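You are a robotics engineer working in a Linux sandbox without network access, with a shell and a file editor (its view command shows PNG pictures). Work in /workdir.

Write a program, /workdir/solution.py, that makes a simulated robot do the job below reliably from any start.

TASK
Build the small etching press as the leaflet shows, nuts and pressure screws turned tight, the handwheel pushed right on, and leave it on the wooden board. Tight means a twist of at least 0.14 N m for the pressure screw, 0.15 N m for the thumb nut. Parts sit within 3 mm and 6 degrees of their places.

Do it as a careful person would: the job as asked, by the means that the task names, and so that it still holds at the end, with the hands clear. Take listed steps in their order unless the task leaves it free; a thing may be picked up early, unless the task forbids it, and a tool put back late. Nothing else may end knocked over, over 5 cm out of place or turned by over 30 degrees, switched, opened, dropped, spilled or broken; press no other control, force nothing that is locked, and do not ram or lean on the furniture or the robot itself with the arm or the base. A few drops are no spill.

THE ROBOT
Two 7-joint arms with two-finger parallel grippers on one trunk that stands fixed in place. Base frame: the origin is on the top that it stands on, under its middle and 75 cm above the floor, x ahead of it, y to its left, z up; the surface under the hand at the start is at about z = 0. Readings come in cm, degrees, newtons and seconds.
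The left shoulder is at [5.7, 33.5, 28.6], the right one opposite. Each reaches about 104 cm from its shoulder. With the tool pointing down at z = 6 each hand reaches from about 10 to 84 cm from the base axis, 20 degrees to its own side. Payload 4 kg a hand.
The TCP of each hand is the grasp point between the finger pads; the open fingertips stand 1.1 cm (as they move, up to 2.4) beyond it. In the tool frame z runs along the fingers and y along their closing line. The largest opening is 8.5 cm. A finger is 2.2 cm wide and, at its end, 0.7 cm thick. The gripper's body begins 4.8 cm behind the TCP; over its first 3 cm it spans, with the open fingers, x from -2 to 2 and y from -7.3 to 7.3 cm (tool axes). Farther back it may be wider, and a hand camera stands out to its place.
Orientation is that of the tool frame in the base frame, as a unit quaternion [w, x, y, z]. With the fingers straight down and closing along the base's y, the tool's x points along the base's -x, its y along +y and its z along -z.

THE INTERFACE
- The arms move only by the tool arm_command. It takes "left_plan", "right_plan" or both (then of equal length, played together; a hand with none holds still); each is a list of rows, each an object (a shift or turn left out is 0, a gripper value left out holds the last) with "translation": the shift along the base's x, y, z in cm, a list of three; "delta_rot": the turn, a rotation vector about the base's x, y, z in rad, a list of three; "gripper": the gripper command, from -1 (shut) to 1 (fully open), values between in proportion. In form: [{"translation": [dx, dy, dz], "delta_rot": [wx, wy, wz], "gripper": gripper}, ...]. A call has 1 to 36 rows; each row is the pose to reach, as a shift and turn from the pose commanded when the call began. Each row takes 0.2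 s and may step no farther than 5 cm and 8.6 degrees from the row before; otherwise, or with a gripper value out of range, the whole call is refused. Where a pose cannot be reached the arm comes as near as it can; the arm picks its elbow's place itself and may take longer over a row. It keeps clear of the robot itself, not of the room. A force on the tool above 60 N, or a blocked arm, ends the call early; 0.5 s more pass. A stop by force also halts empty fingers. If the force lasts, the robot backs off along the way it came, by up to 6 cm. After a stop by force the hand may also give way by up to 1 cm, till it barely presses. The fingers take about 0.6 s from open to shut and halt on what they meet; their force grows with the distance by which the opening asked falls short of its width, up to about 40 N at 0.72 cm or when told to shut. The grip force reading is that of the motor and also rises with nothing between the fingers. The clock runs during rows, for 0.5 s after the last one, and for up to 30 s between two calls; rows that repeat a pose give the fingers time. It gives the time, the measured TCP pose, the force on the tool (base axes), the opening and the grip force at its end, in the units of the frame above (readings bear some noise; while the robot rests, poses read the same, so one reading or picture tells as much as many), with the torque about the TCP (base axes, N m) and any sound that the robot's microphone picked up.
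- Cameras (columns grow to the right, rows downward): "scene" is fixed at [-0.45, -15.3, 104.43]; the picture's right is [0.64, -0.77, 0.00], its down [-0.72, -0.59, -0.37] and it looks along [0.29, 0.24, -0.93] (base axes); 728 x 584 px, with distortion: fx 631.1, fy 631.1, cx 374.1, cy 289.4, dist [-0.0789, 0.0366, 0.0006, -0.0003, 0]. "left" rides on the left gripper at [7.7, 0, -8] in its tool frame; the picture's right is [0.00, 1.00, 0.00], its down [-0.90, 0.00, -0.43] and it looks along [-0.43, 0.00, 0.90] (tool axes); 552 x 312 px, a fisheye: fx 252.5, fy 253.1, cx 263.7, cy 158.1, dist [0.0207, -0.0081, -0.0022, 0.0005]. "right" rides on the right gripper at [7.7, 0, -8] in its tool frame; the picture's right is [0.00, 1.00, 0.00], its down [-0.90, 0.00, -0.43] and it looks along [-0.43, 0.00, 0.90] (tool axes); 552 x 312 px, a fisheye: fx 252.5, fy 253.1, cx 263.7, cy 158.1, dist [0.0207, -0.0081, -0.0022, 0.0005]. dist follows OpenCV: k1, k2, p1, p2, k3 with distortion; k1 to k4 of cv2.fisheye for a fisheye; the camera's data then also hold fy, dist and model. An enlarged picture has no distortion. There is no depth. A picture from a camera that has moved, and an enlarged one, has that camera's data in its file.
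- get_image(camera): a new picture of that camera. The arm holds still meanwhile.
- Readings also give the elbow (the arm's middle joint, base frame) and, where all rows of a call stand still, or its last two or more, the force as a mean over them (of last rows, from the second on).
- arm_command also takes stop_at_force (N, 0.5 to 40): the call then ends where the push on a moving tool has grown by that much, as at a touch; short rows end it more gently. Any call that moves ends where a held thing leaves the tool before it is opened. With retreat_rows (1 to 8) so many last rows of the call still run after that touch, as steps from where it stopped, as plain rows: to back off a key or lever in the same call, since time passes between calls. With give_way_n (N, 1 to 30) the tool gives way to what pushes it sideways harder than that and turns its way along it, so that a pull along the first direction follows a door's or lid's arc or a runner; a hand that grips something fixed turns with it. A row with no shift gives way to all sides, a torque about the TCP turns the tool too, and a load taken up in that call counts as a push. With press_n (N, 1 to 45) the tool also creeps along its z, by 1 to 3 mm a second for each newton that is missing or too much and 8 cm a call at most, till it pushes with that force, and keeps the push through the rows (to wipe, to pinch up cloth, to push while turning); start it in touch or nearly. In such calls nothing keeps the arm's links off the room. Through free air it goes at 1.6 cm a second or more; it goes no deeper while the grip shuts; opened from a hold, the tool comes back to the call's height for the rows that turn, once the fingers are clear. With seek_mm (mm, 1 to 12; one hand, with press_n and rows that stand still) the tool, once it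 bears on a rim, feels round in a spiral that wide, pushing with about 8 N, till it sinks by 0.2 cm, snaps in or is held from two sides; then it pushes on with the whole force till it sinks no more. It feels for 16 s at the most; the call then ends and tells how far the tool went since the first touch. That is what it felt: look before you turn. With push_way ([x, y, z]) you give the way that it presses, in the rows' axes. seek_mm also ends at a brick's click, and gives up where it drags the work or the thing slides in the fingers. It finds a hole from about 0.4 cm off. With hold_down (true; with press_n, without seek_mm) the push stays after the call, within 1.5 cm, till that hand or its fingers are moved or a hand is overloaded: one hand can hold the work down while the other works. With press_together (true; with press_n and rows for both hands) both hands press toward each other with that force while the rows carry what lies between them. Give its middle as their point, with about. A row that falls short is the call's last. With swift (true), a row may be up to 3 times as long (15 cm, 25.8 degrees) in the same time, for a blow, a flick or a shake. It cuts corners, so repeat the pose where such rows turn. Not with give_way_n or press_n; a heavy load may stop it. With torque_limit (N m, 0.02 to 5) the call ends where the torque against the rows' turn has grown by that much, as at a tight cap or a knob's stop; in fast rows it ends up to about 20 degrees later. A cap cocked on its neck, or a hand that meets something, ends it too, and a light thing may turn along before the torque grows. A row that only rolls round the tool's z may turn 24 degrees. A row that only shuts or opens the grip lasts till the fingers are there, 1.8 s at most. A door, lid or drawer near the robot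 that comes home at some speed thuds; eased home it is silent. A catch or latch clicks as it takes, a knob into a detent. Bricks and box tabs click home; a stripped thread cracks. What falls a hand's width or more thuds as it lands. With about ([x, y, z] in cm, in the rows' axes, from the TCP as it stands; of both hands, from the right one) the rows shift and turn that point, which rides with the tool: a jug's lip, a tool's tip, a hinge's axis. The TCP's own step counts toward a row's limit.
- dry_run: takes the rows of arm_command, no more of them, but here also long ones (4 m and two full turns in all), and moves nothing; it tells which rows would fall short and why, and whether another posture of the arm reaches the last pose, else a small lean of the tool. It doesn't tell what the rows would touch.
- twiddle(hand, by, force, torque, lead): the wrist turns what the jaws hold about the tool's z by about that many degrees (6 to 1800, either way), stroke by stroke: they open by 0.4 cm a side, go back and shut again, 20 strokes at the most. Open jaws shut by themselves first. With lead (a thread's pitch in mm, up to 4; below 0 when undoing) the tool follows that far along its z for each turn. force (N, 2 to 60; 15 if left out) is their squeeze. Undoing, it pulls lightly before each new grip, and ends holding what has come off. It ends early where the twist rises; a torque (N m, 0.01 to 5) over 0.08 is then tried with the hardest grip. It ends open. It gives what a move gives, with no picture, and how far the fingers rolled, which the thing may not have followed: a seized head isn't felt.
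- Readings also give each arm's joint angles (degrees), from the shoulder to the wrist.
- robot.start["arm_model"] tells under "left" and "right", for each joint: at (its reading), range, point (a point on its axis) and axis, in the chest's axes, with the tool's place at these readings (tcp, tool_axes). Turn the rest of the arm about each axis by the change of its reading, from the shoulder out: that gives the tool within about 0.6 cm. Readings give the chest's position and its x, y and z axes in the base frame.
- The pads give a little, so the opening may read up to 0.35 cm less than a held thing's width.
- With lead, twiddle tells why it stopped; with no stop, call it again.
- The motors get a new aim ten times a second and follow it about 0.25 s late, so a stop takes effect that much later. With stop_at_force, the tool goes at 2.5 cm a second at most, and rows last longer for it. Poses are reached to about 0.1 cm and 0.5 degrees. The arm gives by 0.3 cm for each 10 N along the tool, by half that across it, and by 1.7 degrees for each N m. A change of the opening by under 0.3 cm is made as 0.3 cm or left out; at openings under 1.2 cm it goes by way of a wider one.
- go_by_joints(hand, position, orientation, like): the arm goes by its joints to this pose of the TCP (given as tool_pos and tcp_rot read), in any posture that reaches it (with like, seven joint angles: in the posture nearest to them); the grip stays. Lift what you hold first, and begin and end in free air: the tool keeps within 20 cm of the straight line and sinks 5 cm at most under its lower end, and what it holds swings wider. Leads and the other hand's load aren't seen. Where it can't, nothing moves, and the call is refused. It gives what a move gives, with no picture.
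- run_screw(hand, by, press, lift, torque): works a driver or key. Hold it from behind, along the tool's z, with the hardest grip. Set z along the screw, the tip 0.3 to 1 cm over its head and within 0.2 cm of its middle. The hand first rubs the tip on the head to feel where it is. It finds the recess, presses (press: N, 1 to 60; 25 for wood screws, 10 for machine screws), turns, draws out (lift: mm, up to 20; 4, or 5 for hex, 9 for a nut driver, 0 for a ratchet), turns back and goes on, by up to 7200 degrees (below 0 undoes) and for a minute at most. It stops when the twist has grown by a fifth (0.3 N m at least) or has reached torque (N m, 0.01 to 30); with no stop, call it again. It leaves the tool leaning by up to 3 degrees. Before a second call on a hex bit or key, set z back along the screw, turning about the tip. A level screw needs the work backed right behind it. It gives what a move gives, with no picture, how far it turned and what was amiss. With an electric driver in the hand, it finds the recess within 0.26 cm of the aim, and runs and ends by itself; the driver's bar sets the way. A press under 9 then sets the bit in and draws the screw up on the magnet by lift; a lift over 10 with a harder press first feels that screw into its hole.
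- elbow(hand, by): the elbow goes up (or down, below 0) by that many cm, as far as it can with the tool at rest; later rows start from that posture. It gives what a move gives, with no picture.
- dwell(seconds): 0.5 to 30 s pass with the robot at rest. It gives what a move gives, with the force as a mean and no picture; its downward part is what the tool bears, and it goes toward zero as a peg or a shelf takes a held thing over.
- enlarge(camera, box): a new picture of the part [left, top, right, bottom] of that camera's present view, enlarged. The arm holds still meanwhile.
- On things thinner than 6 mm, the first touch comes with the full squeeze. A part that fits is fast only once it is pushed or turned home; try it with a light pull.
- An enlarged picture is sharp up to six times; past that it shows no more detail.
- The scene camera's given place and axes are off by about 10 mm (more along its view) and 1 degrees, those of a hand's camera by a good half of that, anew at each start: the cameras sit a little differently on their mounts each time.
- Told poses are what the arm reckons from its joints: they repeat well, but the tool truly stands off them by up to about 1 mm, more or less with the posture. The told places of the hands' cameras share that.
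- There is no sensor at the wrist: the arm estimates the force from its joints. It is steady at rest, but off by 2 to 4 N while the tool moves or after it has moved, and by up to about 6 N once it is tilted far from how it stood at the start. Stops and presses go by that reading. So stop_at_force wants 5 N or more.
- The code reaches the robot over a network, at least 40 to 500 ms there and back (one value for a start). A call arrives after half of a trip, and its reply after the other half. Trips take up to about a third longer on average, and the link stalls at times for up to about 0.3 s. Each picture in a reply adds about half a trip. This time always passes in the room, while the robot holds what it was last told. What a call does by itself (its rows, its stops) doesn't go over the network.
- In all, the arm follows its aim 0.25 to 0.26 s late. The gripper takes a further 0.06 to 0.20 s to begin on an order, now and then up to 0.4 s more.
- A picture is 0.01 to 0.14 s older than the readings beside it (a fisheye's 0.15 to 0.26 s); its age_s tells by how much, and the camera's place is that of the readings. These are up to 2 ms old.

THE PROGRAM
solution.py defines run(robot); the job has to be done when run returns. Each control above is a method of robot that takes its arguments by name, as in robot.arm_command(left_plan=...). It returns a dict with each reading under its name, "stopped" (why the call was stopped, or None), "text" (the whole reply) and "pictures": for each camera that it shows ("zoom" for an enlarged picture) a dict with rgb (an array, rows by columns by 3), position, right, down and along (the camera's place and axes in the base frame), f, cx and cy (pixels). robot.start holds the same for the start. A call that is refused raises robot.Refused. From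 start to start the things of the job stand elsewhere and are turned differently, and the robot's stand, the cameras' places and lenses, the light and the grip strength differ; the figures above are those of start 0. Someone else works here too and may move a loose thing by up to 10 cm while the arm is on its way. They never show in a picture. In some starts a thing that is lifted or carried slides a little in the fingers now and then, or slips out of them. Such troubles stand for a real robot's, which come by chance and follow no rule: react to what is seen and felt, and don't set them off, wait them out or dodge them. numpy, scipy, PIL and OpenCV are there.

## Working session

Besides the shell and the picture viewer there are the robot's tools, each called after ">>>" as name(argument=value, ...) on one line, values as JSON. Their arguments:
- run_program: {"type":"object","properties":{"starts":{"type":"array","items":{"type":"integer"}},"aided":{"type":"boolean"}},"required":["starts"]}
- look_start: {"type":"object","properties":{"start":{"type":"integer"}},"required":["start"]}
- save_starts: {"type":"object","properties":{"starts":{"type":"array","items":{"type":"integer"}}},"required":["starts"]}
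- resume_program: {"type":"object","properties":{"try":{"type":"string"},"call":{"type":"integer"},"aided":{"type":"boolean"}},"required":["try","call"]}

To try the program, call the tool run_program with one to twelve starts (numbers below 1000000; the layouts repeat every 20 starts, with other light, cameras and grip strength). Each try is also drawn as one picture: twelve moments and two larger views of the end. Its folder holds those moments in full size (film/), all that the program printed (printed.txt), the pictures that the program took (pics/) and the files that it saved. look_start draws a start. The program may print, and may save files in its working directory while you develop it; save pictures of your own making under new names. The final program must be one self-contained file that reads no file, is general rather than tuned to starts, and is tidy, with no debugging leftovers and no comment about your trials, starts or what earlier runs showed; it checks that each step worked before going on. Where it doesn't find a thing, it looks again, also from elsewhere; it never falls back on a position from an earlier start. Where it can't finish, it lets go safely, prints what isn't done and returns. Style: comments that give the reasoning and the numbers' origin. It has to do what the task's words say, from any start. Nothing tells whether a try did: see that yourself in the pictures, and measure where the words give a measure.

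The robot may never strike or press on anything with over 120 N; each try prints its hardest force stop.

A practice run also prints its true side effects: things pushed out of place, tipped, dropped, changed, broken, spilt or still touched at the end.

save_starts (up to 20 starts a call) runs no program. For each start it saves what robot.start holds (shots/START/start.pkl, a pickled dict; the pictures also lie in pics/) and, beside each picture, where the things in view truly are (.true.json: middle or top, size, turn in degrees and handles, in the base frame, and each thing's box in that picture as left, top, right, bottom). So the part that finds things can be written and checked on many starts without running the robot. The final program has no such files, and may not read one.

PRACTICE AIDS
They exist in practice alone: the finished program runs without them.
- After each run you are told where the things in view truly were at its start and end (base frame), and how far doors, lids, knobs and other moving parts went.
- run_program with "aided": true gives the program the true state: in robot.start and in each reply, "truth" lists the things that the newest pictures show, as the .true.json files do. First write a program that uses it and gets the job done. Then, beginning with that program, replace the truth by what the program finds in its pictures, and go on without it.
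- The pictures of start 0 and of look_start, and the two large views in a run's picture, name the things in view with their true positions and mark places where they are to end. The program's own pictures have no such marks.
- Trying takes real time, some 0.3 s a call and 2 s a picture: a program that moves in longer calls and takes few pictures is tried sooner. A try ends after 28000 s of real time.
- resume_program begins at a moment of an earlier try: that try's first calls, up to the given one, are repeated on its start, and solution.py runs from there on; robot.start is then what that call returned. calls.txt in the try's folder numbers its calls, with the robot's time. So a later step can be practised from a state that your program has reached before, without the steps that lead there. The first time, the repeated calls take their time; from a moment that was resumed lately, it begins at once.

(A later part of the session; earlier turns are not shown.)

```bash
cd /workdir && cat src/f_bench.py
```

```text
# ----------------------------------------------------------------------------------------------
# The bench: where the frame, the board and the loose parts are, and how the hands get about
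# ----------------------------------------------------------------------------------------------

TRAVEL = 21.0  # the TCP's height on the way: the press stands 13.2 high, the wheel hangs 5 below


class GiveUp(Exception):
    """The job can't go on."""


def fit(shape, picture, pose, spread, reach, screens=(), pivot=None):
    """The pose that suits the picture best, and the share of the edges that match then.

    spread is how far it may shift along and turn about the axes of pivot (else its own), and
    reach how many cm its edges may be off.
    """
    pivot = pose if pivot is None else pivot
    to_camera, from_pivot = inv(picture.pose), inv(pivot) @ pose
    reach = reach * picture.focal / norm(apply(to_camera, pivot[:3, 3]))
    by, match = adjust(shape, picture, lambda x: to_camera @ nudged(pivot, x) @ from_pivot, spread,
                       min(reach, 30), [(picture.fingers, picture.tool), *screens])
    return nudged(pivot, by) @ from_pivot, match


def best_of(fits):
    return max(fits, key=lambda found: found[1], default=(None, 0.0))


def padded(shape, pose, margin):
    return apply(pose, shape.bounds + margin * np.sign(shape.bounds - shape.bounds.mean(axis=0)))


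def green_patches(picture):
    """The middles of the largest green patches, in pixels."""
    mask = cv2.morphologyEx(np.uint8(tinted(picture.image, 'green')), cv2.MORPH_OPEN, np.ones((5, 5)))
    _, _, stats, middles = cv2.connectedComponentsWithStats(mask)
    return middles[1:][np.argsort(-stats[1:, cv2.CC_STAT_AREA])[:3]]


class Bench:
    def __init__(self, robot):
        self.robot = robot
        self.arms = [Arm(robot, 'left'), Arm(robot, 'right')]
        self.frame = self.board = self.busy = None
        self.loose = []  # parts, with their poses in the base frame
        self.built = []  # parts, with their poses in the frame
        self.holders = []  # the kind that each is for, and its pose
        self.phantoms = []  # places where a close look did not bear out a find

    def other(self, arm):
        return self.arms[arm is self.arms[0]]

    @staticmethod
    def upright(arm, x, y, z, wrist=0.0):
        """The pose there with the fingers down and the last joint at about this angle."""
        heading = math.degrees(math.atan2(y - arm.shoulder[1], x - arm.shoulder[0]))
        return tool_pose(x, y, z, heading + 180 + wrist)

    def parking(self, arm):
        """High, and swung out to its own side, where the other arm never comes."""
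        x, y = arm.shoulder[:2] + (14, 29 * np.sign(arm.shoulder[1]))
        return self.upright(arm, x, y, 32)

    def swing(self, arm, goal, opening=None):
        """To a pose in free air, in a straight line, winding the last joint the way it can go."""
        joints = None if goal is None else arm.solve(goal)
        if joints is None:
            raise Mishap('a pose is out of reach')
        spin = ((joints - arm.joints) * arm.axes[:, 2])[::2].sum()
        if arm.move(goal, opening, 4.0, spin + wrap(turn_of(goal @ inv(arm.pose))[2] - spin)):
            raise Mishap('the way is blocked')
        # The robot shares each turn among its joints. Left so, the elbow wanders round by and by
        # till a joint is at its end.
        if arm.off(goal) > 1 or abs(arm.joints - joints).max() > 20:
            if arm.off(goal) > 1 or abs(arm.joints - joints).max() > 70: log('joints', arm.side, goal @ inv(DOWN), arm.joints, joints.round(), arm.off(goal))
            if not arm.go_by_joints(goal, joints):
                arm.note(self.robot.elbow(hand=arm.side, by=20))
                arm.move(goal)

    def wake(self):
        for arm in self.arms:
            arm.move(shift(z=max(0, 32 - arm.pose[2, 3])) @ arm.pose, WIDEST)
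            if not arm.go_by_joints(self.parking(arm), arm.solve(self.parking(arm))):
                self.park(arm)

    def frame_in(self, picture, near, half, yaws):
        """The frame as one picture shows it. A raw camera may be off by 1 cm and 1 degree."""
        stances = [shift(z=BOARD + z) @ turn(z=yaw) for yaw in yaws for z in range(-2, 3)]
        guesses = scan(picture, FRAME, stances, near, half, 0.15, keep=2)
        return best_of(fit(FRAME, picture, guess, [1, 1, 1, 2, 2, 2], 0.7) for _, guess in guesses)

    def find_frame(self, arm):
        """A first, rough place of the frame: the big green thing."""
        side = np.sign(arm.shoulder[1])
        for x, y in ((32, 5), (32, -20), (34, 20)):
            self.swing(arm, tool_pose(x, y * side, 32))
            wide = arm.look(box((x - 18, x + 18), (y * side - 40, y * side + 40), (0, 5)))
            for pixel in green_patches(wide):
                near = wide.on_level(pixel, 4)
                picture = arm.look(box((-12, 12), (-12, 12), (-3, 6)) + near)
                pose, match = self.frame_in(picture, near, 3.5, range(-90, 90, 5))
                if match > 0.55:
                    self.frame = shift(*pose[:2, 3], BOARD) @ turn(z=yaw_of(pose))
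                    return
        raise GiveUp('the frame is not to be seen')

    def calibrate(self, arm):
        """The camera's true seat on the hand is the one with which the frame, seen from all
        round, always stands level at one place on the board. Whether that seat was found."""
        pictures = []
        for wrist, aside in itertools.product((120, 0, -120), (-7, 7)):
            # Views from off the middle tell a turned camera from a turned frame.
            self.swing(arm, self.upright(arm, *self.frame[:2, 3], 22, wrist) @ shift(-2, aside))
            pictures.append(arm.look(apply(self.frame, box((-8.5, 8.5), (-11, 11), (0, 10)))))
        return self.reconcile(arm, pictures)

    def reconcile(self, arm, pictures):
        def misfit(x):
            # A single view gives the frame's middle to about 0.03 cm and its turn to 0.12 degrees;
            # the camera sits within about 1 cm and 1 degree of where it is said to.
            back = inv(shift(x[6], x[7], BOARD + 5) @ turn(z=x[8]))
            errors = [back @ nudged(camera, x) @ seen @ shift(z=5) for camera, seen in views]
            return np.concatenate([x[:6]] + [np.r_[e[:3, 3] / 0.03, turn_of(e) / 0.12] for e in errors])

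        yaws = yaw_of(self.frame) + np.arange(-6, 7, 3)
        finds = [self.frame_in(picture, self.frame[:2, 3], 4.5, yaws) for picture in pictures]
        # The views that fit at once bring the camera so near its seat that the others fit too.
        for _ in range(3):
            views = [(picture.pose, inv(picture.pose) @ pose)
                     for picture, (pose, match) in zip(pictures, finds) if match > 0.7]
            log('cal', np.array([match for _, match in finds]))
            if len(views) < 2:
                return False
            best = least_squares(misfit, np.r_[np.zeros(6), self.frame[:2, 3], yaw_of(self.frame)],
                                 loss='soft_l1', f_scale=2)
            arm.mount = nudged(arm.mount, best.x)
            self.frame = shift(*best.x[6:8], BOARD) @ turn(z=best.x[8])
            log('calib', arm.side, best.x, np.sqrt(np.mean(best.fun ** 2)))
            if len(views) == len(pictures):
                break
            for picture in pictures:
                picture.pose = picture.tool @ arm.mount
            finds = [fit(FRAME, picture, self.frame, [.3, .3, .3, 1, 1, 1], 0.5) for picture in pictures]
        return len(views) >= 5 and np.sqrt(np.mean(best.fun ** 2)) < 3

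    def track_frame(self, arm, screens=()):
        """Sets the frame's pose right from where the camera is. Whether it could be seen."""
        picture = arm.look(padded(FRAME, self.frame, 1))

        def fitted(guess, reach):
            hiding = [(part.shape, guess @ part.pose) for part in self.built] + list(screens)
            return fit(FRAME, picture, guess, [.3, .3, .03, .1, .1, .5], reach, hiding)

        pose, match = fitted(self.frame, 0.25)
        for half, turned in ((3, 12), (12, 60)):
            if match > (0.7 if half < 5 else 0.55):
                break
            if half > 5:
                # It isn't where it was: someone may have moved it.
                picture = arm.look(padded(FRAME, self.frame, half))
            stances = [shift(z=BOARD) @ turn(z=yaw_of(self.frame) + yaw) for yaw in range(-turned, turned + 1, 3)]
            guesses = scan(picture, FRAME, stances, self.frame[:2, 3], half, 0.14)
            pose, match = best_of([(pose, match)] + [fitted(guess, 0.4) for _, guess in guesses])
        log('frame', *[picture] * (match < 0.7), FRAME, pose, match)
        if match > 0.55:
            self.frame = pose
        return match > 0.55

    def find_board(self, arm):
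        self.swing(arm, self.raised(arm, shift(*self.frame[:2, 3], 0) @ HALF_ROUND @ DOWN, 34))
        picture = arm.look(apply(self.frame, box((-18, 18), (-44, 44), (0, 0))))
        stances = [shift(z=BOARD) @ turn(z=yaw_of(self.frame) + yaw) for yaw in range(-20, 21)]
        pose, match = best_of(fit(PLANK, picture, guess, [1, 1, .01, .01, .01, 1], 1)
                              for _, guess in scan(picture, PLANK, stances, self.frame[:2, 3], 10, 0.3))
        log('board', picture, PLANK, pose, match)
        if match > 0.6:
            self.board = pose
        return match > 0.6

    # Finding the loose parts

    def things(self, but=None):
        """The frame and the parts, as shapes with their poses."""
        return ([(FRAME, self.frame)] + [(p.shape, self.frame @ p.pose) for p in self.built if p is not but]
                + [(p.shape, p.pose) for p in self.loose if p is not but])

    def obstacles(self, but=None):
        return self.things(but) + [(kind.holder, pose) for kind, pose in self.holders]

    def level(self, point):
        """The height of the board or the table under this point."""
        on_board = PLANK.distance(apply(inv(self.board), [[*point[:2], BOARD / 2]]))[0] < 0
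        return BOARD if on_board else 0.0

    def floor(self, point):
        """The height on which a part would lie there: between the cheeks, the base or the bed."""
        x, y, _ = abs(apply(inv(self.frame), point))
        if x > 5 or y > 9:
            return self.level(point)
        return BOARD + (4.6 if any(part.shape is BED for part in self.built) else 0.8)

    def rests(self, kind, near, half):
        """How a part may lie in a square. The holders are known after the first look round."""
        if not self.holders:
            return kind.stowed
        in_holder = any(each is kind and abs(pose[:2, 3] - near[:2]).max() < half for each, pose in self.holders)
        return kind.stowed * in_holder + kind.rests

    def taken(self, shape, pose, but=None):
        """Whether a known thing fills a good part of that place."""
        def within(inner, inner_pose, outer, outer_pose, margin):
            return (norm((inner_pose - outer_pose)[:3, 3]) < 20 and
                    (outer.distance(apply(inv(outer_pose) @ inner_pose, inner.inner)) < margin).mean() > 0.1)

        return (any(within(shape, pose, *thing, 0.1) for thing in self.things(but))
                or any(within(kind.holder, at, shape, pose, -0.05) for kind, at in self.holders))

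    def identify(self, kind, picture, near, half, but=None):
        """The pose of a part of this kind near a point (or None), and what the find is worth:
        the amount of edge that it explains, since a plainer outline often fits a richer one."""
        cell = max(norm(picture.pose[:3, 3] - near) / 300, kind.shape.radius / 45)
        others = [(shape, pose) for shape, pose in self.things(but)
                  if norm(pose[:3, 3] - near) < shape.radius + kind.shape.radius + 4]
        finds = []
        for number, rest in enumerate(self.rests(kind, near, half)):
            stances = kind.stances(rest, self.floor(near), cell)
            for score, guess in scan(picture, kind.shape, stances, near, half, cell, keep=2):
                pivot = shift(*apply(guess, kind.shape.bounds.mean(axis=0)))
                pose, match = fit(kind.shape, picture, guess, [.3, .3, .03, .3, .3, 5], 3 * cell, others, pivot)
                likely = 1.1 if number == 0 else 1
                if 0.3 < match < 0.65 and self.holders:
                    # A part that has fallen may lean on a holder.
                    tipped = fit(kind.shape, picture, pose, [.5, .5, .4, 12, 12, 8], 0.6, others, pivot)
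                    if tipped[1] > max(0.75, match + 0.15):
                        (pose, match), likely = tipped, 0.8
                shown = len(kind.shape.seen_from(apply(inv(pose), picture.pose[:3, 3])))
                if match > 0.45 and match + score > 1.2 and not self.taken(kind.shape, pose, but):
                    finds.append((pose, (match + score - 1) * shown * likely))
        return best_of(finds)

    def missing(self, kind):
        return kind.count - sum(part.kind is kind for part in self.built + self.loose)

    def overview(self, x, y, yaw):
        """A picture of 32 by 32 cm round this point of the board, and the middles of six tiles of
        11 cm in it: within one of those a part looks about the same."""
        middle = self.board @ shift(x, y)
        above = shift(*middle[:2, 3], 30) @ turn(z=yaw_of(middle) + yaw) @ DOWN @ shift(3)
        arm = min(self.arms, key=lambda arm: norm(above[:2, 3] - arm.shoulder[:2]) + 15 * (arm is not self.busy))
        self.travel(arm, self.raised(arm, above, 0), WIDEST)
        picture = arm.look(apply(middle, box((-16, 16), (-16, 16), (0, 1))))
        log('survey', picture)
        return [(picture, tile) for tile in apply(middle, box((-11, 0, 11), (-5.5, 5.5), (0,)))]

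    def search(self, kind, tiles):
        """Adds what is missing of this kind to the loose parts, as far as the tiles show it."""
        cell, guesses = max(0.12, kind.shape.radius / 35), []
        for picture, tile in tiles:
            for level in {self.level(tile), self.floor(tile)}:
                stances = [pose for rest in self.rests(kind, tile, 6) for pose in kind.stances(rest, level, cell)]
                guesses += [(score, pose[:3, 3], picture)
                            for score, pose in scan(picture, kind.shape, stances, tile, 6, cell)
                            if score > 0.55 and not any(norm(pose[:3, 3] - spot) < 1 for spot in self.phantoms)
                            and not self.taken(kind.shape, pose)]
        guesses.sort(key=lambda guess: -guess[0])
        finds = [self.identify(kind, picture, near, 2) for _, near, picture in guesses[:3 * self.missing(kind) + 3]]
        for pose, worth in sorted(finds, key=lambda found: -found[1]):
            if self.missing(kind) and worth and not self.taken(kind.shape, pose):
                self.loose.append(Part(kind, pose))
        log('search', kind.name, self.missing(kind), *[p.pose for p in self.loose if p.kind is kind])

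    def survey(self):
        """Looks for the loose parts till all are found: on the board, there again from the other
        side, and on the table round it."""
        self.loose, along = [], (33, 11, -11, -33)
        for spots in ([(0, y, 180) for y in along], [(0, y, 0) for y in along[::-1]],
                      [(0, 55, 180)] + [(-22, y, 180) for y in along] + [(0, -55, 180)]):
            tiles = [tile for spot in spots for tile in self.overview(*spot)]
            for kind in filter(self.missing, KINDS.values()):
                self.search(kind, tiles)
            self.holders = self.holders or [(part.kind, part.pose @ inv(part.kind.stowed[0]))
                                            for part in self.loose if part.kind.holder]
            if not any(map(self.missing, KINDS.values())):
                return
        self.phantoms = []

    # Getting about

    def room(self, arm, tool, opening, things):
        """The least gap between the hand and these things, the table and the robot."""
        hand = hand_shape(round(opening, 1))
        spots = apply(tool, np.vstack([hand.points, hand.corners]))
        # Behind the board the leaflet stands, leaning back by 30 degrees.
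        behind = 16.5 + 0.55 * spots[:, 2] - apply(inv(self.board), spots)[:, 0]
        # The robot keeps a hand 7 cm from an arm's foot and 9.5 from its shoulder and the trunk.
        posts = [np.hypot(*(spots[:, :2] - each.shoulder[:2]).T)
                 - np.where((spots[:, 2] > 20) & (each is not arm), 9.5, 7) for each in self.arms]
        gaps = [spots[:, 2].min() - self.level(tool[:3, 3]), behind.min(), np.min(posts),
                np.hypot(*spots[:, :2].T).min() - 9.5]
        for shape, pose in things:
            if norm(pose[:3, 3] - tool[:3, 3]) < shape.radius + 14:
                gaps.append(shape.distance(apply(inv(pose), spots)).min())
                gaps.append(hand.distance(apply(inv(tool) @ pose, shape.points[::7])).min())
        return min(gaps)

    def raised(self, arm, pose, by):
        """The pose so much higher, and as far toward the frame as it takes to be in reach."""
        pose = shift(z=by) @ pose
        way = (self.frame[:2, 3] - pose[:2, 3]) / (norm(self.frame[:2, 3] - pose[:2, 3]) + 1e-9)
        for step in np.arange(0, 25, 1.5):
            moved = shift(*way * step) @ pose
            if arm.solve(moved) is not None and (
                    self.board is None or self.room(arm, moved, WIDEST, []) > 0):
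                return moved
        return None

    def aloft(self, arm, pose):
        return self.raised(arm, pose, max(0, TRAVEL - pose[2, 3]))

    def rise(self, arm):
        if arm.pose[2, 3] < TRAVEL - 0.5:
            goal = self.aloft(arm, arm.pose)
            if arm.move(shift(z=TRAVEL - arm.pose[2, 3]) @ arm.pose if goal is None else goal):
                raise Mishap('the way up is blocked')

    def park(self, arm):
        self.rise(arm)
        self.swing(arm, self.parking(arm), WIDEST)

    def reach(self, arm, goal, opening=None):
        """Up, across and down to a pose."""
        if goal is None:
            raise Mishap('a place is out of reach')
        self.rise(arm)
        self.swing(arm, self.aloft(arm, goal), opening)
        if goal[2, 3] < TRAVEL and arm.move(goal):
            raise Mishap('the way down is blocked')

    def travel(self, arm, goal, opening=None):
        """The same, with the other arm parked."""
        if self.busy not in (None, arm):
            self.park(self.busy)
        self.busy = arm
        self.reach(arm, goal, opening)

    def view(self, arm, shape, pose, but=None, earlier=()):
        """Brings the camera above a shape, on the side from which the most of it shows, and well
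        away from the earlier camera poses."""
        middle = apply(pose, shape.bounds.mean(axis=0))

        def merit(tool):
            eye = (tool @ arm.mount)[:3, 3]
            points = apply(pose, shape.points[shape.seen_from(apply(inv(pose), eye), 60)])
            hidden = [other.hides(apply(inv(at), points), apply(inv(at), eye)) for other, at in self.things(but)
                      if norm(at[:3, 3] - middle) < 15]
            return (-np.any(hidden, axis=0).mean() - norm(turn_of(tool @ inv(arm.pose))) / 1800
                    - norm(tool[:2, 3] - middle[:2]) / 30 - sum(norm(eye - pose[:3, 3]) < 10 for pose in earlier))

        # At 17 the fingertips clear the finished press by 2.7 cm.
        tools = [self.raised(arm, tool_pose(*middle[:2], 17, yaw) @ shift(-3), 0) for yaw in range(0, 360, 45)]
        self.travel(arm, max((tool for tool in tools if tool is not None), key=merit), WIDEST)

    def strain(self, arm, tool, openings, things, least):
        """How ill a pose suits the arm: by lean, by joints near their ends and by lack of room.
        None if it can't be taken, or leaves less room than least."""
        lean = lean_of(tool)
        joints = arm.solve(tool) if lean < MOST_LEAN else None
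        if joints is None or arm.solve(shift(z=3) @ tool) is None:
            return None
        room = min(self.room(arm, tool, opening, things) for opening in openings)
        if room < least or self.aloft(arm, tool) is None:
            return None
        return (lean / 10 + max(0, abs(joints[3] - 90) - 40) / 12 + max(0, abs(joints[6]) - 120) / 30
                + 3 * max(0, 0.6 - room))
```

```bash
cd /workdir && sed -n 1,290p src/g_job.py
```

```text
# ----------------------------------------------------------------------------------------------
# The job
# ----------------------------------------------------------------------------------------------

TWIST = 0.3  # N m: twice what is asked for, since the arm reckons a twist only to about 0.1
SLACK = 1.2  # cm: how much wider than a part the fingers come down round it


class Step:
    """A part's place, in the frame's axes. Going along way, the part meets a rim entry cm before
    its place and is let go of short cm before it, or up to early cm sooner if the hand has no room.
    Later it is set right if it is over play cm off."""

    def __init__(self, name, seat, entry, short=0.0, early=0.0, play=0.2, grips=None, pitch=0.0, way=(0, 0, -1)):
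        self.kind, self.seat, self.entry, self.short, self.early = KINDS[name], seat, entry, short, early
        self.grips, self.play, self.pitch = grips or self.kind.grips, play, pitch
        self.way, self.sideways = np.array(way, float), not way[2]
        self.part, self.tight = Part(self.kind, seat), not pitch
        self.spread = [.15, .15, .15, 1, 1, 5 if pitch else 1]

    def before(self, distance):
        return shift(*-distance * self.way) @ self.seat

    def lacking(self, pose):
        """How far a pose in the frame still lies before the place."""
        return (self.seat - pose)[:3, 3] @ self.way


def leaflet():
    """The steps in the leaflet's order. Heights follow from the stack: slot floor 1.4, block 0.7
    under the journal, lower roller 2.6 + 1.4, bed 0.6, upper roller 1.8, cheeks 7.8, bridge 0.8.
    The threads are M6 and M8; they take hold about six turns before they are home."""
    sides = (5.5, -5.5)
    return ([Step('bearing block', shift(x, 0, 2.2), 6.4, early=3.5) for x in sides]
            + [Step('lower roller', shift(z=2.6), 5.7)]
            + [Step('guide roller', shift(0, y, 3.2), 1.7) for y in (-6.2, 6.2)]
            + [Step('bed', shift(z=4.0), 5.7, play=0.14), Step('upper roller', shift(z=6.4), 1.9, play=0.3)]
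            + [Step('bearing block', shift(x, 0, 6.8) @ UPSIDE_DOWN, 1.8, 1.3, grips=[TOP_GRIP]) for x in sides]
            + [Step('bridge', shift(x, 0, 8.2), 1.9) for x in sides]
            + [Step('thumb nut', shift(x, y, 8.64), 1.06, 0.6, pitch=1.0) for x in sides for y in (2.7, -2.7)]
            + [Step('pressure screw', shift(x, 0, 7.7), 0.9, 0.75, pitch=1.25) for x in sides]
            + [Step('handwheel', shift(-7.7, 0, 6.4), 2.4, 1.2, way=(1, 0, 0))])


class Plan:
    """Which arm takes which part with which grip to a step's place, and how early it lets go.
    The tool's pose is take when it takes the part; put_turn picks among the equal places."""

    def __init__(self, step, arm, grip, part, take, put_turn, short):
        self.step, self.arm, self.grip, self.part = step, arm, grip, part
        self.take, self.put_turn, self.short = take, put_turn, short


class Job(Bench):
    def __init__(self, robot):
        super().__init__(robot)
        self.carried = None  # the plan of the part in the hand
        self.barred = []  # tool poses short of which the fingers met something

    def prepare(self):
        self.wake()
        self.find_frame(self.arms[0])
        for arm in self.arms:
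            if self.busy is not None:
                self.park(self.busy)
            self.busy = arm
            if not (self.calibrate(arm) or self.calibrate(arm)):
                raise GiveUp(f'the {arm.side} camera could not be set true')
        if not self.find_board(self.busy):
            raise GiveUp('the board is not to be seen')
        self.survey()

    # Choosing what to do

    def takes(self, arm, grip, part):
        """The tool's poses in which it can take the part, each after its strain."""
        tools = [part.pose @ each @ grip.pose for each in part.kind.turns]
        strains = [self.strain(arm, tool, (grip.width, min(WIDEST, grip.width + SLACK)), self.obstacles(part), 0.05)
                   for tool in tools]
        return [(strain, tool) for strain, tool in zip(strains, tools)
                if strain is not None and all(norm(tool - other) > 0.3 for other in self.barred)]

    def puts(self, arm, grip, step, part):
        """The tool's poses in which it can let go at the step's place, with what leads to them."""
        found = []
        for put_turn in step.kind.turns:
            def tool(distance):
                return self.frame @ step.before(distance) @ put_turn @ grip.pose

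            if self.strain(arm, tool(step.entry + 1.2), (grip.width,), [], 0) is None:
                continue
            for short in step.short + np.arange(0, step.early + 0.1, 0.5):
                # A hand that leans in the frame gets more room, since it is judged less well.
                strain = self.strain(arm, tool(short), (grip.width, min(WIDEST, grip.width + 0.8)),
                                     self.obstacles(part), 0.25 if step.early and grip.lean else 0.02)
                if strain is not None:
                    found.append((strain, tool(short), put_turn, short))
                    break
        return found

    def plan(self, step, parts):
        """The easiest way to bring one of these parts to the step's place, or None."""
        best, least = None, math.inf
        for arm, grip in itertools.product(self.arms, step.grips):
            puts = self.puts(arm, grip, step, parts[0]) if parts else []
            for part in parts if puts else []:
                for (strain, take), (more, put, put_turn, short) in itertools.product(self.takes(arm, grip, part), puts):
                    # Turning costs time, and swings a long part about.
                    cost = (strain + more + 0.7 * (arm is not self.busy)
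                            + norm(turn_of(put @ inv(take))) / 1000 * (2 + step.kind.shape.radius))
                    if cost < least:
                        best, least = Plan(step, arm, grip, part, take, put_turn, short), cost
        if best: log('plan', step.kind.name, least, best.arm.side, best.take @ inv(DOWN), best.short)
        return best

    def places(self, part, rest):
        """Where the part can be laid down in this rest: in an empty holder, or on a free spot of
        the board. Its own yaw comes last, since it was of no use so."""
        kind = part.kind
        if kind.holder and rest is kind.stowed[0]:
            return [pose @ each @ rest for other, pose in self.holders for each in (UPRIGHT, HALF_ROUND)
                    if other is kind and not self.taken(kind.shape, pose @ rest)]
        spots = apply(self.board, box(range(-10, 11, 2), range(-34, 35, 2), (0.5,)))
        gaps = np.min([shape.distance(apply(inv(pose), spots)) for shape, pose in self.obstacles(part)], axis=0)
        gaps -= kind.shape.radius
        merits = np.minimum(gaps, 5) - np.linalg.norm(spots - part.pose[:3, 3], axis=1) / 20
        return [shift(*spots[k, :2], BOARD) @ turn(z=yaw_of(part.pose @ inv(rest)) + yaw) @ rest
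                for k in np.argsort(-merits)[:16:5] if gaps[k] > 1 for yaw in (90, -90, 45, -45, 135, -135, 180, 0)]

    def detour(self, step, part):
        """A plan to lay a part down again that lies the wrong way up or in a tight place, or None.
        Held with the hand leaning one way and let go with it leaning the other, it tips over by
        a quarter turn; so one that lies upside down takes two detours."""
        kind = part.kind

        def askew(pose):
            return round(kind.askew(pose, step.seat) / 90)

        def lean(pose, grip):
            return min(lean_of(pose @ each @ grip.pose) for each in kind.turns)

        for rest in sorted(kind.stowed * bool(kind.holder) + kind.rests, key=askew):
            if askew(rest) > askew(part.pose):
                break
            leans = {grip: max(lean(part.pose, grip), lean(rest, grip)) for grip in kind.pinches}
            grips = sorted((grip for grip in leans if leans[grip] < MOST_LEAN),
                           key=lambda grip: leans[grip] - 40 * grip.past)
            grips = [grip for grip in grips if any(self.takes(arm, grip, part) for arm in self.arms)]
            for place in self.places(part, rest) if grips else []:
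                entry = kind.holder.corners[:, 2].max() if kind.holder and rest is kind.stowed[0] else 0.5
                for grip in grips[:24]:
                    plan = self.plan(Step(kind.name, inv(self.frame) @ place, entry, grips=[grip]), [part])
                    if plan:
                        return plan
        return None

    def choose(self, step):
        """The next plan toward the step: straight to its place if a part lies fit for that."""
        parts = sorted((part for part in self.loose if part.kind is step.kind),
                       key=lambda part: part.kind.askew(part.pose, step.seat))
        return self.plan(step, parts) or next(filter(None, (self.detour(step, part) for part in parts)), None)

    # Taking a part up

    def fetch(self, plan):
        """Looks closely at the plan's part and takes it up. Whether it is in the hand."""
        arm, part, grip = plan.arm, plan.part, plan.grip
        self.travel(arm, self.raised(arm, plan.take, 7), WIDEST)
        picture = arm.look(padded(part.shape, part.pose, 1.5))
        pose, _ = self.identify(part.kind, picture, part.pose[:3, 3], 1.5, part)
        if pose is None:
            log('gone', picture)
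            self.phantoms.append(part.pose[:3, 3])
            self.survey()
            return False
        log('take', picture, part.shape, pose)
        part.pose = pose
        take = min((pose @ each @ grip.pose for each in part.kind.turns),
                   key=lambda tool: norm(turn_of(tool @ inv(plan.take))))
        # A part that lies otherwise than was thought needs a new plan.
        if norm(turn_of(take @ inv(plan.take))) > 15 or norm((take - plan.take)[:3, 3]) > 0.8:
            return False
        if not self.take(arm, take, grip, SLACK):
            return False
        self.loose.remove(part)
        self.carried, plan.take = plan, take
        arm.move(shift(z=3) @ arm.pose, step=1)
        return True

    def take(self, arm, tool, grip, slack):
        """Down round the part, with the fingers that much wider, and shut. Whether they have it."""
        opening = min(WIDEST, grip.width + slack)
        if not arm.move(shift(z=4) @ tool, opening) and arm.settle(shift(z=2.5) @ tool, 0.08):
            arm.move(tool, step=1, stop_at_force=10)
        if arm.pose[2, 3] > tool[2, 3] + 0.3:
            self.barred.append(tool)
        elif abs(arm.grip(0) - grip.width) < 0.25:
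            st(arm, 'shut')
            arm.holding = grip.width
            return True
        st(arm, 'missed')
        arm.grip(opening)
        arm.move(shift(z=4) @ arm.pose, step=1)
        return False

    def let_go(self, arm, width):
        """The fingers first stay close for a moment, so that a roller comes to rest between them."""
        for slack in (0.35, 0.8):
            arm.grip(min(WIDEST, width + slack))
        arm.move(shift(z=max(5, 14 - arm.pose[2, 3])) @ arm.pose, step=1.5)

    def put_back(self):
        """Sets the part in the hand down where it came from."""
        plan, self.carried = self.carried, None
        self.travel(plan.arm, shift(z=4) @ plan.take)
        plan.arm.move(plan.take, step=0.5, stop_at_force=8)
        self.let_go(plan.arm, plan.grip.width + 0.4)
        self.loose.append(plan.part)

    # Putting it in

    def in_hand(self, arm, shape, held):
        """The part's pose in the tool, or None. Between flat pads it can only slide along x and z
        and tip about y; the wheel may also roll."""
        picture = arm.look(padded(shape, arm.pose @ held, 1.0))
        pivot = arm.pose @ shift(z=tip_depth(arm.opening) - 0.5)

        def fitted(x, z, tip):
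            slid = nudged(pivot, [x, 0, z, 0, tip, 0]) @ inv(pivot) @ arm.pose @ held
            return best_of(fit(shape, picture, slid @ turn(x=roll), [.2, .05, .2, 5 if shape is WHEEL else .5, 2, .5],
                               0.3, self.things(), pivot) for roll in ((0, -8, 8) if shape is WHEEL else (0,)))

        pose, match = fitted(0, 0, 0)
        if match < 0.65:
            pose, match = best_of(fitted(*slide) for slide in itertools.product(
                (0, -.4, .4), (0, .4, .8), (0, -8, 8)))
        log('held', picture, shape, pose, match, 'slid', inv(pivot) @ pose @ inv(arm.pose @ held) @ pivot)
        return inv(arm.pose) @ pose if match > 0.5 else None

    def aim(self, arm, step, screens):
        """The step's place as the camera sees it from here. The part in the hand is seen from the
        same spot, so what is wrong with the camera's place drops out."""
        if not self.track_frame(arm, screens):
            raise GiveUp('the frame is lost')
        if step.kind.shape is not SCREW:
            return self.frame
        # A screw goes into the bridge's hole, and the bridge has 0.06 cm of play on its studs.
        bridge = min((part for part in self.built if part.shape is BRIDGE),
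                     key=lambda part: norm(part.pose - step.seat))
        picture = arm.look(padded(BRIDGE, self.frame @ bridge.pose, 0.3))
        pose, match = fit(BRIDGE, picture, self.frame @ bridge.pose, [.05, .05, .01, .1, .1, .5], 0.15,
                          self.things(bridge)[1:] + screens)
        log('bridge', picture, BRIDGE, pose, match, inv(self.frame) @ pose)
        return pose @ inv(bridge.pose) if match > 0.6 else self.frame

    @contextlib.contextmanager
    def backed(self, arm):
        """The hub may take more force than the 22 N at which the press slides on the board. So the
        other hand's shut fingers stand against the far end of the shaft, 6.8 cm from the middle,
        leaning clear of the screw's knob. Gives the force with which the wheel may be pushed."""
        helper = self.other(arm)
        stop = self.frame @ Grip(0, (6.8 + 1.03, 0, 5.9), 180, -20).pose
        away = self.frame[:3, 0]
        if self.strain(helper, shift(*away) @ stop, (0,), self.obstacles(), 0.3) is None:
            yield 20
            return
        self.reach(helper, shift(*away + (0, 0, 9)) @ stop, 0)
        helper.move(shift(*away) @ stop, step=1.5, stop_at_force=12)
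        helper.move(shift(*-0.25 * away) @ stop, step=0.15, stop_at_force=6)
        st(helper, f'backed {(helper.pose - stop)[:3, 3]}')
        try:
            yield 35
        finally:
            st(helper, 'after')
            helper.move(shift(*away) @ stop, step=0.5)
            self.park(helper)

    def insert(self, plan, in_frame):
        """Brings the part in till it is to be let go of. Whether it went in."""
        step, arm, held, frame = plan.step, plan.arm, inv(plan.grip.pose), self.frame

        def tool(distance):
            return frame @ step.before(distance) @ plan.put_turn @ inv(held)

        def lacking():
            return step.lacking(inv(frame) @ arm.pose @ held)

        def push(force):
            # A thread or a hub is only felt once the arm has given by about 0.4.
            end = plan.short - (0.4 if step.pitch or step.sideways else 0)
```

```bash
cd /workdir && sed -n 290,544p src/g_job.py
```

```text
            end = plan.short - (0.4 if step.pitch or step.sideways else 0)
            pace = dict(step=0.15 if step.pitch or step.sideways else 0.3, stop_at_force=force)
            arm.move(tool(end), **pace)
            st(arm, f'in {lacking():.2f}')
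            # In by half its way, or by 0.35 cm, a part is past the rim that it could have met;
            # the shaft's tip tapers for 0.4 cm more.
            if lacking() > step.entry - min(0.35, (step.entry - plan.short) / 2) - 0.4 * step.sideways:
                arm.play([{}] * 3, press_n=8, seek_mm=2, push_way=list(way))
                arm.move(shift(*way * (lacking() - end)) @ arm.pose, **pace)
                st(arm, f'sought {lacking():.2f}')

        # Level with its shaft, the wheel would be hidden by the pressure screw's knob.
        hover = shift(z=5 if step.sideways else 0.3)
        self.travel(arm, hover @ tool(step.entry + 1.2))
        for _ in range(4):
            held, before = self.in_hand(arm, step.kind.shape, held), frame
            if held is None or norm(turn_of(held @ plan.grip.pose)) > 20:
                return False
            if in_frame:
                frame = self.aim(arm, step, [(step.kind.shape, arm.pose @ held)])
            if norm((frame - before)[:3, 3]) > 1:
                self.travel(arm, hover @ tool(step.entry + 1.2))
                continue
            way = frame[:3, :3] @ step.way
            for distance in (0.9, 0.5):
                arm.move(tool(step.entry + distance))
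            if not arm.settle(tool(step.entry + 0.2), 0.025, way):
                return False
            log('off', (arm.pose - tool(step.entry + 0.2))[:3, 3], turn_of(arm.pose @ inv(tool(0))))
            with self.backed(arm) if step.sideways else contextlib.nullcontext(8) as force:
                push(force)
            if lacking() < plan.short + (0.18 if step.pitch else 0.5 if step.sideways else 0.35):
                return True
            # A part that sticks fast would take the press along, so it is left to be pushed home.
            if arm.move(tool(step.entry + 1.2), step=0.4, stop_at_force=14) and lacking() < step.entry - 0.2:
                return True
            arm.move(hover @ tool(step.entry + 1.2))
        return False

    def press_down(self, arm, step):
        """An upper block drops the last bit by itself, and may hang on its journal; a bridge may jam
        on its studs. The shut fingers press it home, a little outward to miss the roller's barrel."""
        top = apply(self.frame, step.seat[:3, 3] * (1.05, 1, 1))
        top[2] += step.kind.shape.bounds[:, 2].max() + tip_depth(0)
        tools = [tool_pose(*top, yaw_of(self.frame) + yaw) for yaw in (90, -90)]
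        tool = min((tool for tool in tools if arm.solve(tool) is not None),
                   key=lambda tool: norm(turn_of(tool @ inv(arm.pose))))
        if norm(turn_of(tool @ inv(arm.pose))) > 30:
            self.travel(arm, shift(z=5) @ tool, 0)
        arm.move(shift(z=2.5) @ tool, 0)
        arm.move(shift(z=-0.5) @ tool, step=0.4, stop_at_force=10)
        st(arm, f'pressed {arm.pose[2, 3] - top[2]:.2f}')
        arm.move(shift(z=5) @ tool, step=1.5)

    def tighten(self, arm, step, lacking):
        """Turns a nut or screw down, two turns at a time. It is tight once it stands at its place
        and the hardest grip, or the twist allowed, turns it no further. Whether it got there."""
        facing = math.inf
        for _ in range(14):
            # The flats repeat every 30 degrees, so it takes an odd number of 15 to see it follow.
            by = 15 + 30 * round(np.clip(lacking / step.pitch * 3600 - 60, 60, 690) / 30)
            rolled, tight = arm.twiddle(by, step.pitch, TWIST)
            lacking = max(0, lacking - rolled / 3600 * step.pitch)
            pose, match = self.measure(arm, step, (lacking, lacking + 0.25))
            if match < 0.6:
                return False
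            lacking, before, facing = max(0, step.lacking(pose)), facing, yaw_of(pose)
            st(arm, f'turned {by} {rolled} {tight} {lacking:.2f} {wrap(before - facing, 30):.1f}')
            if lacking < 0.12 and abs(wrap(before - facing, 30)) < 5 and (tight or abs(wrap(rolled, 30)) > 10):
                return True
            # The strokes leave the hand a little askew.
            middle = apply(self.frame, (*pose[:2, 3], step.seat[2, 3] + lacking + step.grips[0].pose[2, 3]))
            arm.settle(tool_pose(*middle, yaw_of(arm.pose @ inv(DOWN))), 0.06)
        return False

    def find_flats(self, step):
        """Turns the wheel's place to suit the roller's hexagon: the hub has 4 degrees of play."""
        roller = next(part for part in self.built if part.shape is UPPER_ROLLER)
        arm, cameras = self.busy, []
        for _ in range(4):
            self.view(arm, HEX_END, self.frame @ roller.pose, roller, cameras)
            self.track_frame(arm)
            axle = self.frame @ roller.pose
            cameras.append(arm.pose @ arm.mount)
            picture = arm.look(padded(HEX_END, axle, 1))
            pose, match = best_of(fit(HEX_END, picture, axle @ turn(x=angle), [.1, .1, .05, 10, .1, .1], 0.15,
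                                      self.things(roller), axle @ shift(-8)) for angle in (0, -20, 20))
            log('hex', picture, HEX_END, pose, match, inv(self.frame) @ pose)
            if match > 0.75:
                phase = wrap(turn_of(inv(self.frame) @ pose)[0], 60)
                step.seat = step.part.pose = shift(*step.seat[:3, 3]) @ turn(x=phase)
                return
        raise GiveUp("the roller's hexagon is not to be seen")

    def push_on(self, arm, step, lacking):
        """The hand would meet the pressure screw's knob before the wheel is home. So the edges of
        the fingers, 6.4 cm apart, push its rim the rest of the way, up to a hard stop."""
        def tool(distance, grip):
            return self.frame @ shift(*step.before(distance)[:3, 3]) @ grip.pose

        grips = [Grip(6.4, (-.6 - 1.1, 0, -1), yaw, roll=roll) for yaw in (180, 0) for roll in (0, -20, 20)]
        strains = [[self.strain(arm, tool(distance, grip), (6.4,), self.obstacles(step.part), 0.1)
                    for distance in (0, lacking + 0.6)] for grip in grips]
        options = [(sum(pair) + norm(turn_of(tool(0, grip) @ inv(arm.pose))) / 100, k)
                   for k, (grip, pair) in enumerate(zip(grips, strains)) if None not in pair]
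        if not options:
            raise GiveUp('the handwheel is out of reach')
        grip = grips[min(options)[1]]
        self.travel(arm, shift(z=8) @ tool(lacking + 0.6, grip), 6.4)
        arm.move(tool(lacking + 0.6, grip), step=1, stop_at_force=10)
        with self.backed(arm) as force:
            arm.move(tool(-1.2, grip), step=0.15, stop_at_force=force)
            st(arm, f'pushed {(arm.pose - tool(0, grip))[:3, 3]}')
            arm.move(tool(lacking + 0.6, grip), step=1)
        arm.move(shift(z=8) @ arm.pose, step=2)

    # Checking it

    def measure(self, arm, step, distances):
        """The pose in the frame of the step's part, looked for at these distances before its
        place, and the share of its edges that match."""
        shape, seat = step.kind.shape, self.frame @ step.seat
        picture = arm.look(np.vstack([padded(shape, self.frame @ step.before(distance), 1.2) for distance in distances]))

        def fitted(guesses):
            return best_of(fit(shape, picture, guess, step.spread, 0.3, self.things(step.part),
                               shift(*guess[:3, 3]) @ turn(z=yaw_of(self.frame))) for guess in guesses)

        # Nuts and screws may stand turned any way; their 12 flats repeat every 30 degrees.
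        pose, match = fitted(self.frame @ step.before(distance) @ turn(z=angle) for distance in distances
                             for angle in ((0, 10, 20) if step.pitch else (0,)))
        if shape in (BED, GUIDE_ROLLER, UPPER_ROLLER):
            # These have room to roll or slide.
            found = scan(picture, shape, [shift(*-seat[:2, 3]) @ seat], seat[:3, 3], 3 if shape is BED else 1, 0.08)
            aside, better = fitted(guess for _, guess in found)
            pose, match = (aside, better) if better > match + 0.03 else (pose, match)
        log('measure', picture, shape, pose, match, inv(self.frame) @ pose @ inv(step.seat) @ shift(*step.seat[:3, 3]))
        return inv(self.frame) @ pose, match

    def locate(self, step, here):
        """The part's pose in the frame, or None. Where little of it shows, two views have to agree."""
        arm, cameras, doubtful = self.busy, [], []
        for attempt in range(4):
            if attempt or not here:
                self.view(arm, step.kind.shape, self.frame @ step.seat, step.part, cameras)
            elif arm.opening < WIDEST - 0.3:
                arm.grip(WIDEST)
            cameras.append(arm.pose @ arm.mount)
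            if self.track_frame(arm, [(step.kind.shape, self.frame @ step.seat)]):
                pose, match = self.measure(arm, step, np.arange(0, step.entry + 0.2, 0.4))
                if match > 0.65 or match > 0.5 and any(norm((pose - other)[:3, 3]) < 0.15 for other in doubtful):
                    return pose
                doubtful += [pose] * (match > 0.5)
        return None

    def reach_for(self, step, pose):
        """Grips a part that sits in the frame. Gives the grip and its pose on the part, or None."""
        options = [(strain + (arm is not self.busy), k, arm, each @ grip.pose, grip)
                   for k, (arm, each, grip) in enumerate(itertools.product(self.arms, step.kind.turns, step.grips))
                   for strain in [self.strain(arm, self.frame @ pose @ each @ grip.pose,
                                              (grip.width, min(WIDEST, grip.width + 0.8)), self.obstacles(step.part), 0.05)]
                   if strain is not None]
        if not options:
            return None
        _, _, arm, hold, grip = min(options)
        tool = self.frame @ pose @ hold
        self.travel(arm, shift(z=max(5, 14 - tool[2, 3])) @ tool, min(WIDEST, grip.width + 0.8))
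        return (grip, hold) if self.take(arm, tool, grip, 0.8) else None

    def set_right(self, step, pose):
        """Brings a part that is in the frame, but not quite at its place, the rest of the way."""
        lacking = step.lacking(pose)
        if step.kind.shape is WHEEL:
            self.push_on(self.busy, step, lacking)
        elif step.grips[0] is TOP_GRIP or step.kind.shape is BRIDGE:
            self.press_down(self.busy, step)
        else:
            # What is seen of a small tilt is mostly error, so the hand comes square to the frame.
            square = turn(z=yaw_of(pose)) if step.pitch else shift(*-step.seat[:3, 3]) @ step.seat
            gripped = self.reach_for(step, shift(*pose[:3, 3]) @ square)
            if gripped and step.pitch:
                step.tight = self.tighten(self.busy, step, max(0, lacking))
            elif gripped:
                self.busy.move(self.frame @ step.seat @ gripped[1], step=0.3, stop_at_force=12)
            if gripped:
                self.let_go(self.busy, gripped[0].width)

    def check(self, step, here=True):
        """Sees that the part sits at its place, and sets it right if it is a little off. Whether
        it is in the frame at all."""
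        for attempt in range(5):
            pose = self.locate(step, here and not step.sideways)
            if pose is None:
                return False
            # One view gives a height to about 0.1 cm and a tilt to about 1 degree.
            aside = norm(np.cross((pose - step.seat)[:3, 3], step.way))
            errors = aside - step.play, step.lacking(pose) - 0.17, (step.kind.askew(pose, step.seat) - 3.5) / 20
            if step.tight and max(errors) < (0.1 if attempt > 1 else 0):
                return True
            self.set_right(step, pose)
            here = True
        raise GiveUp(f'a {step.kind.name} does not go home')

    def attempt(self, step):
        """Moves one part, into the frame or on a detour. Whether the step is done."""
        plan = self.choose(step)
        if plan is None:
            self.barred = []
            self.survey()
            return False
        if not self.fetch(plan):
            return False
        if not self.insert(plan, plan.step is step):
            self.put_back()
            return False
        self.carried = None
        if plan.step.pitch:
            step.tight = self.tighten(plan.arm, step, step.short)
        self.let_go(plan.arm, plan.grip.width)
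        if plan.step is not step:
            self.loose.append(Part(step.kind, self.frame @ plan.step.seat))
            return False
        if plan.grip is TOP_GRIP:
            self.press_down(plan.arm, step)
        if self.check(step):
            return True
        self.survey()
        return False

    def recover(self, step):
        """After a mishap: sets down what is still held, and looks where the parts are.
        Whether the step's part has fallen into its place."""
        arm = self.busy
        if self.carried and arm.grip(0) > 0.3:
            self.put_back()
        self.carried = None
        if norm((arm.pose - self.frame)[:2, 3]) < 12 and self.check(step, here=False):
            return True
        self.survey()
        return False

    def do(self, step):
        if step.sideways:
            self.find_flats(step)
        troubled = False
        for _ in range(14):
            try:
                if self.recover(step) if troubled else self.attempt(step):
                    self.built.append(step.part)
                    return
                troubled = False
            except Mishap as mishap:
                st(self.busy, f'MISHAP {mishap}')
                troubled = True
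        raise GiveUp(f'a {step.kind.name} could not be put in')
```

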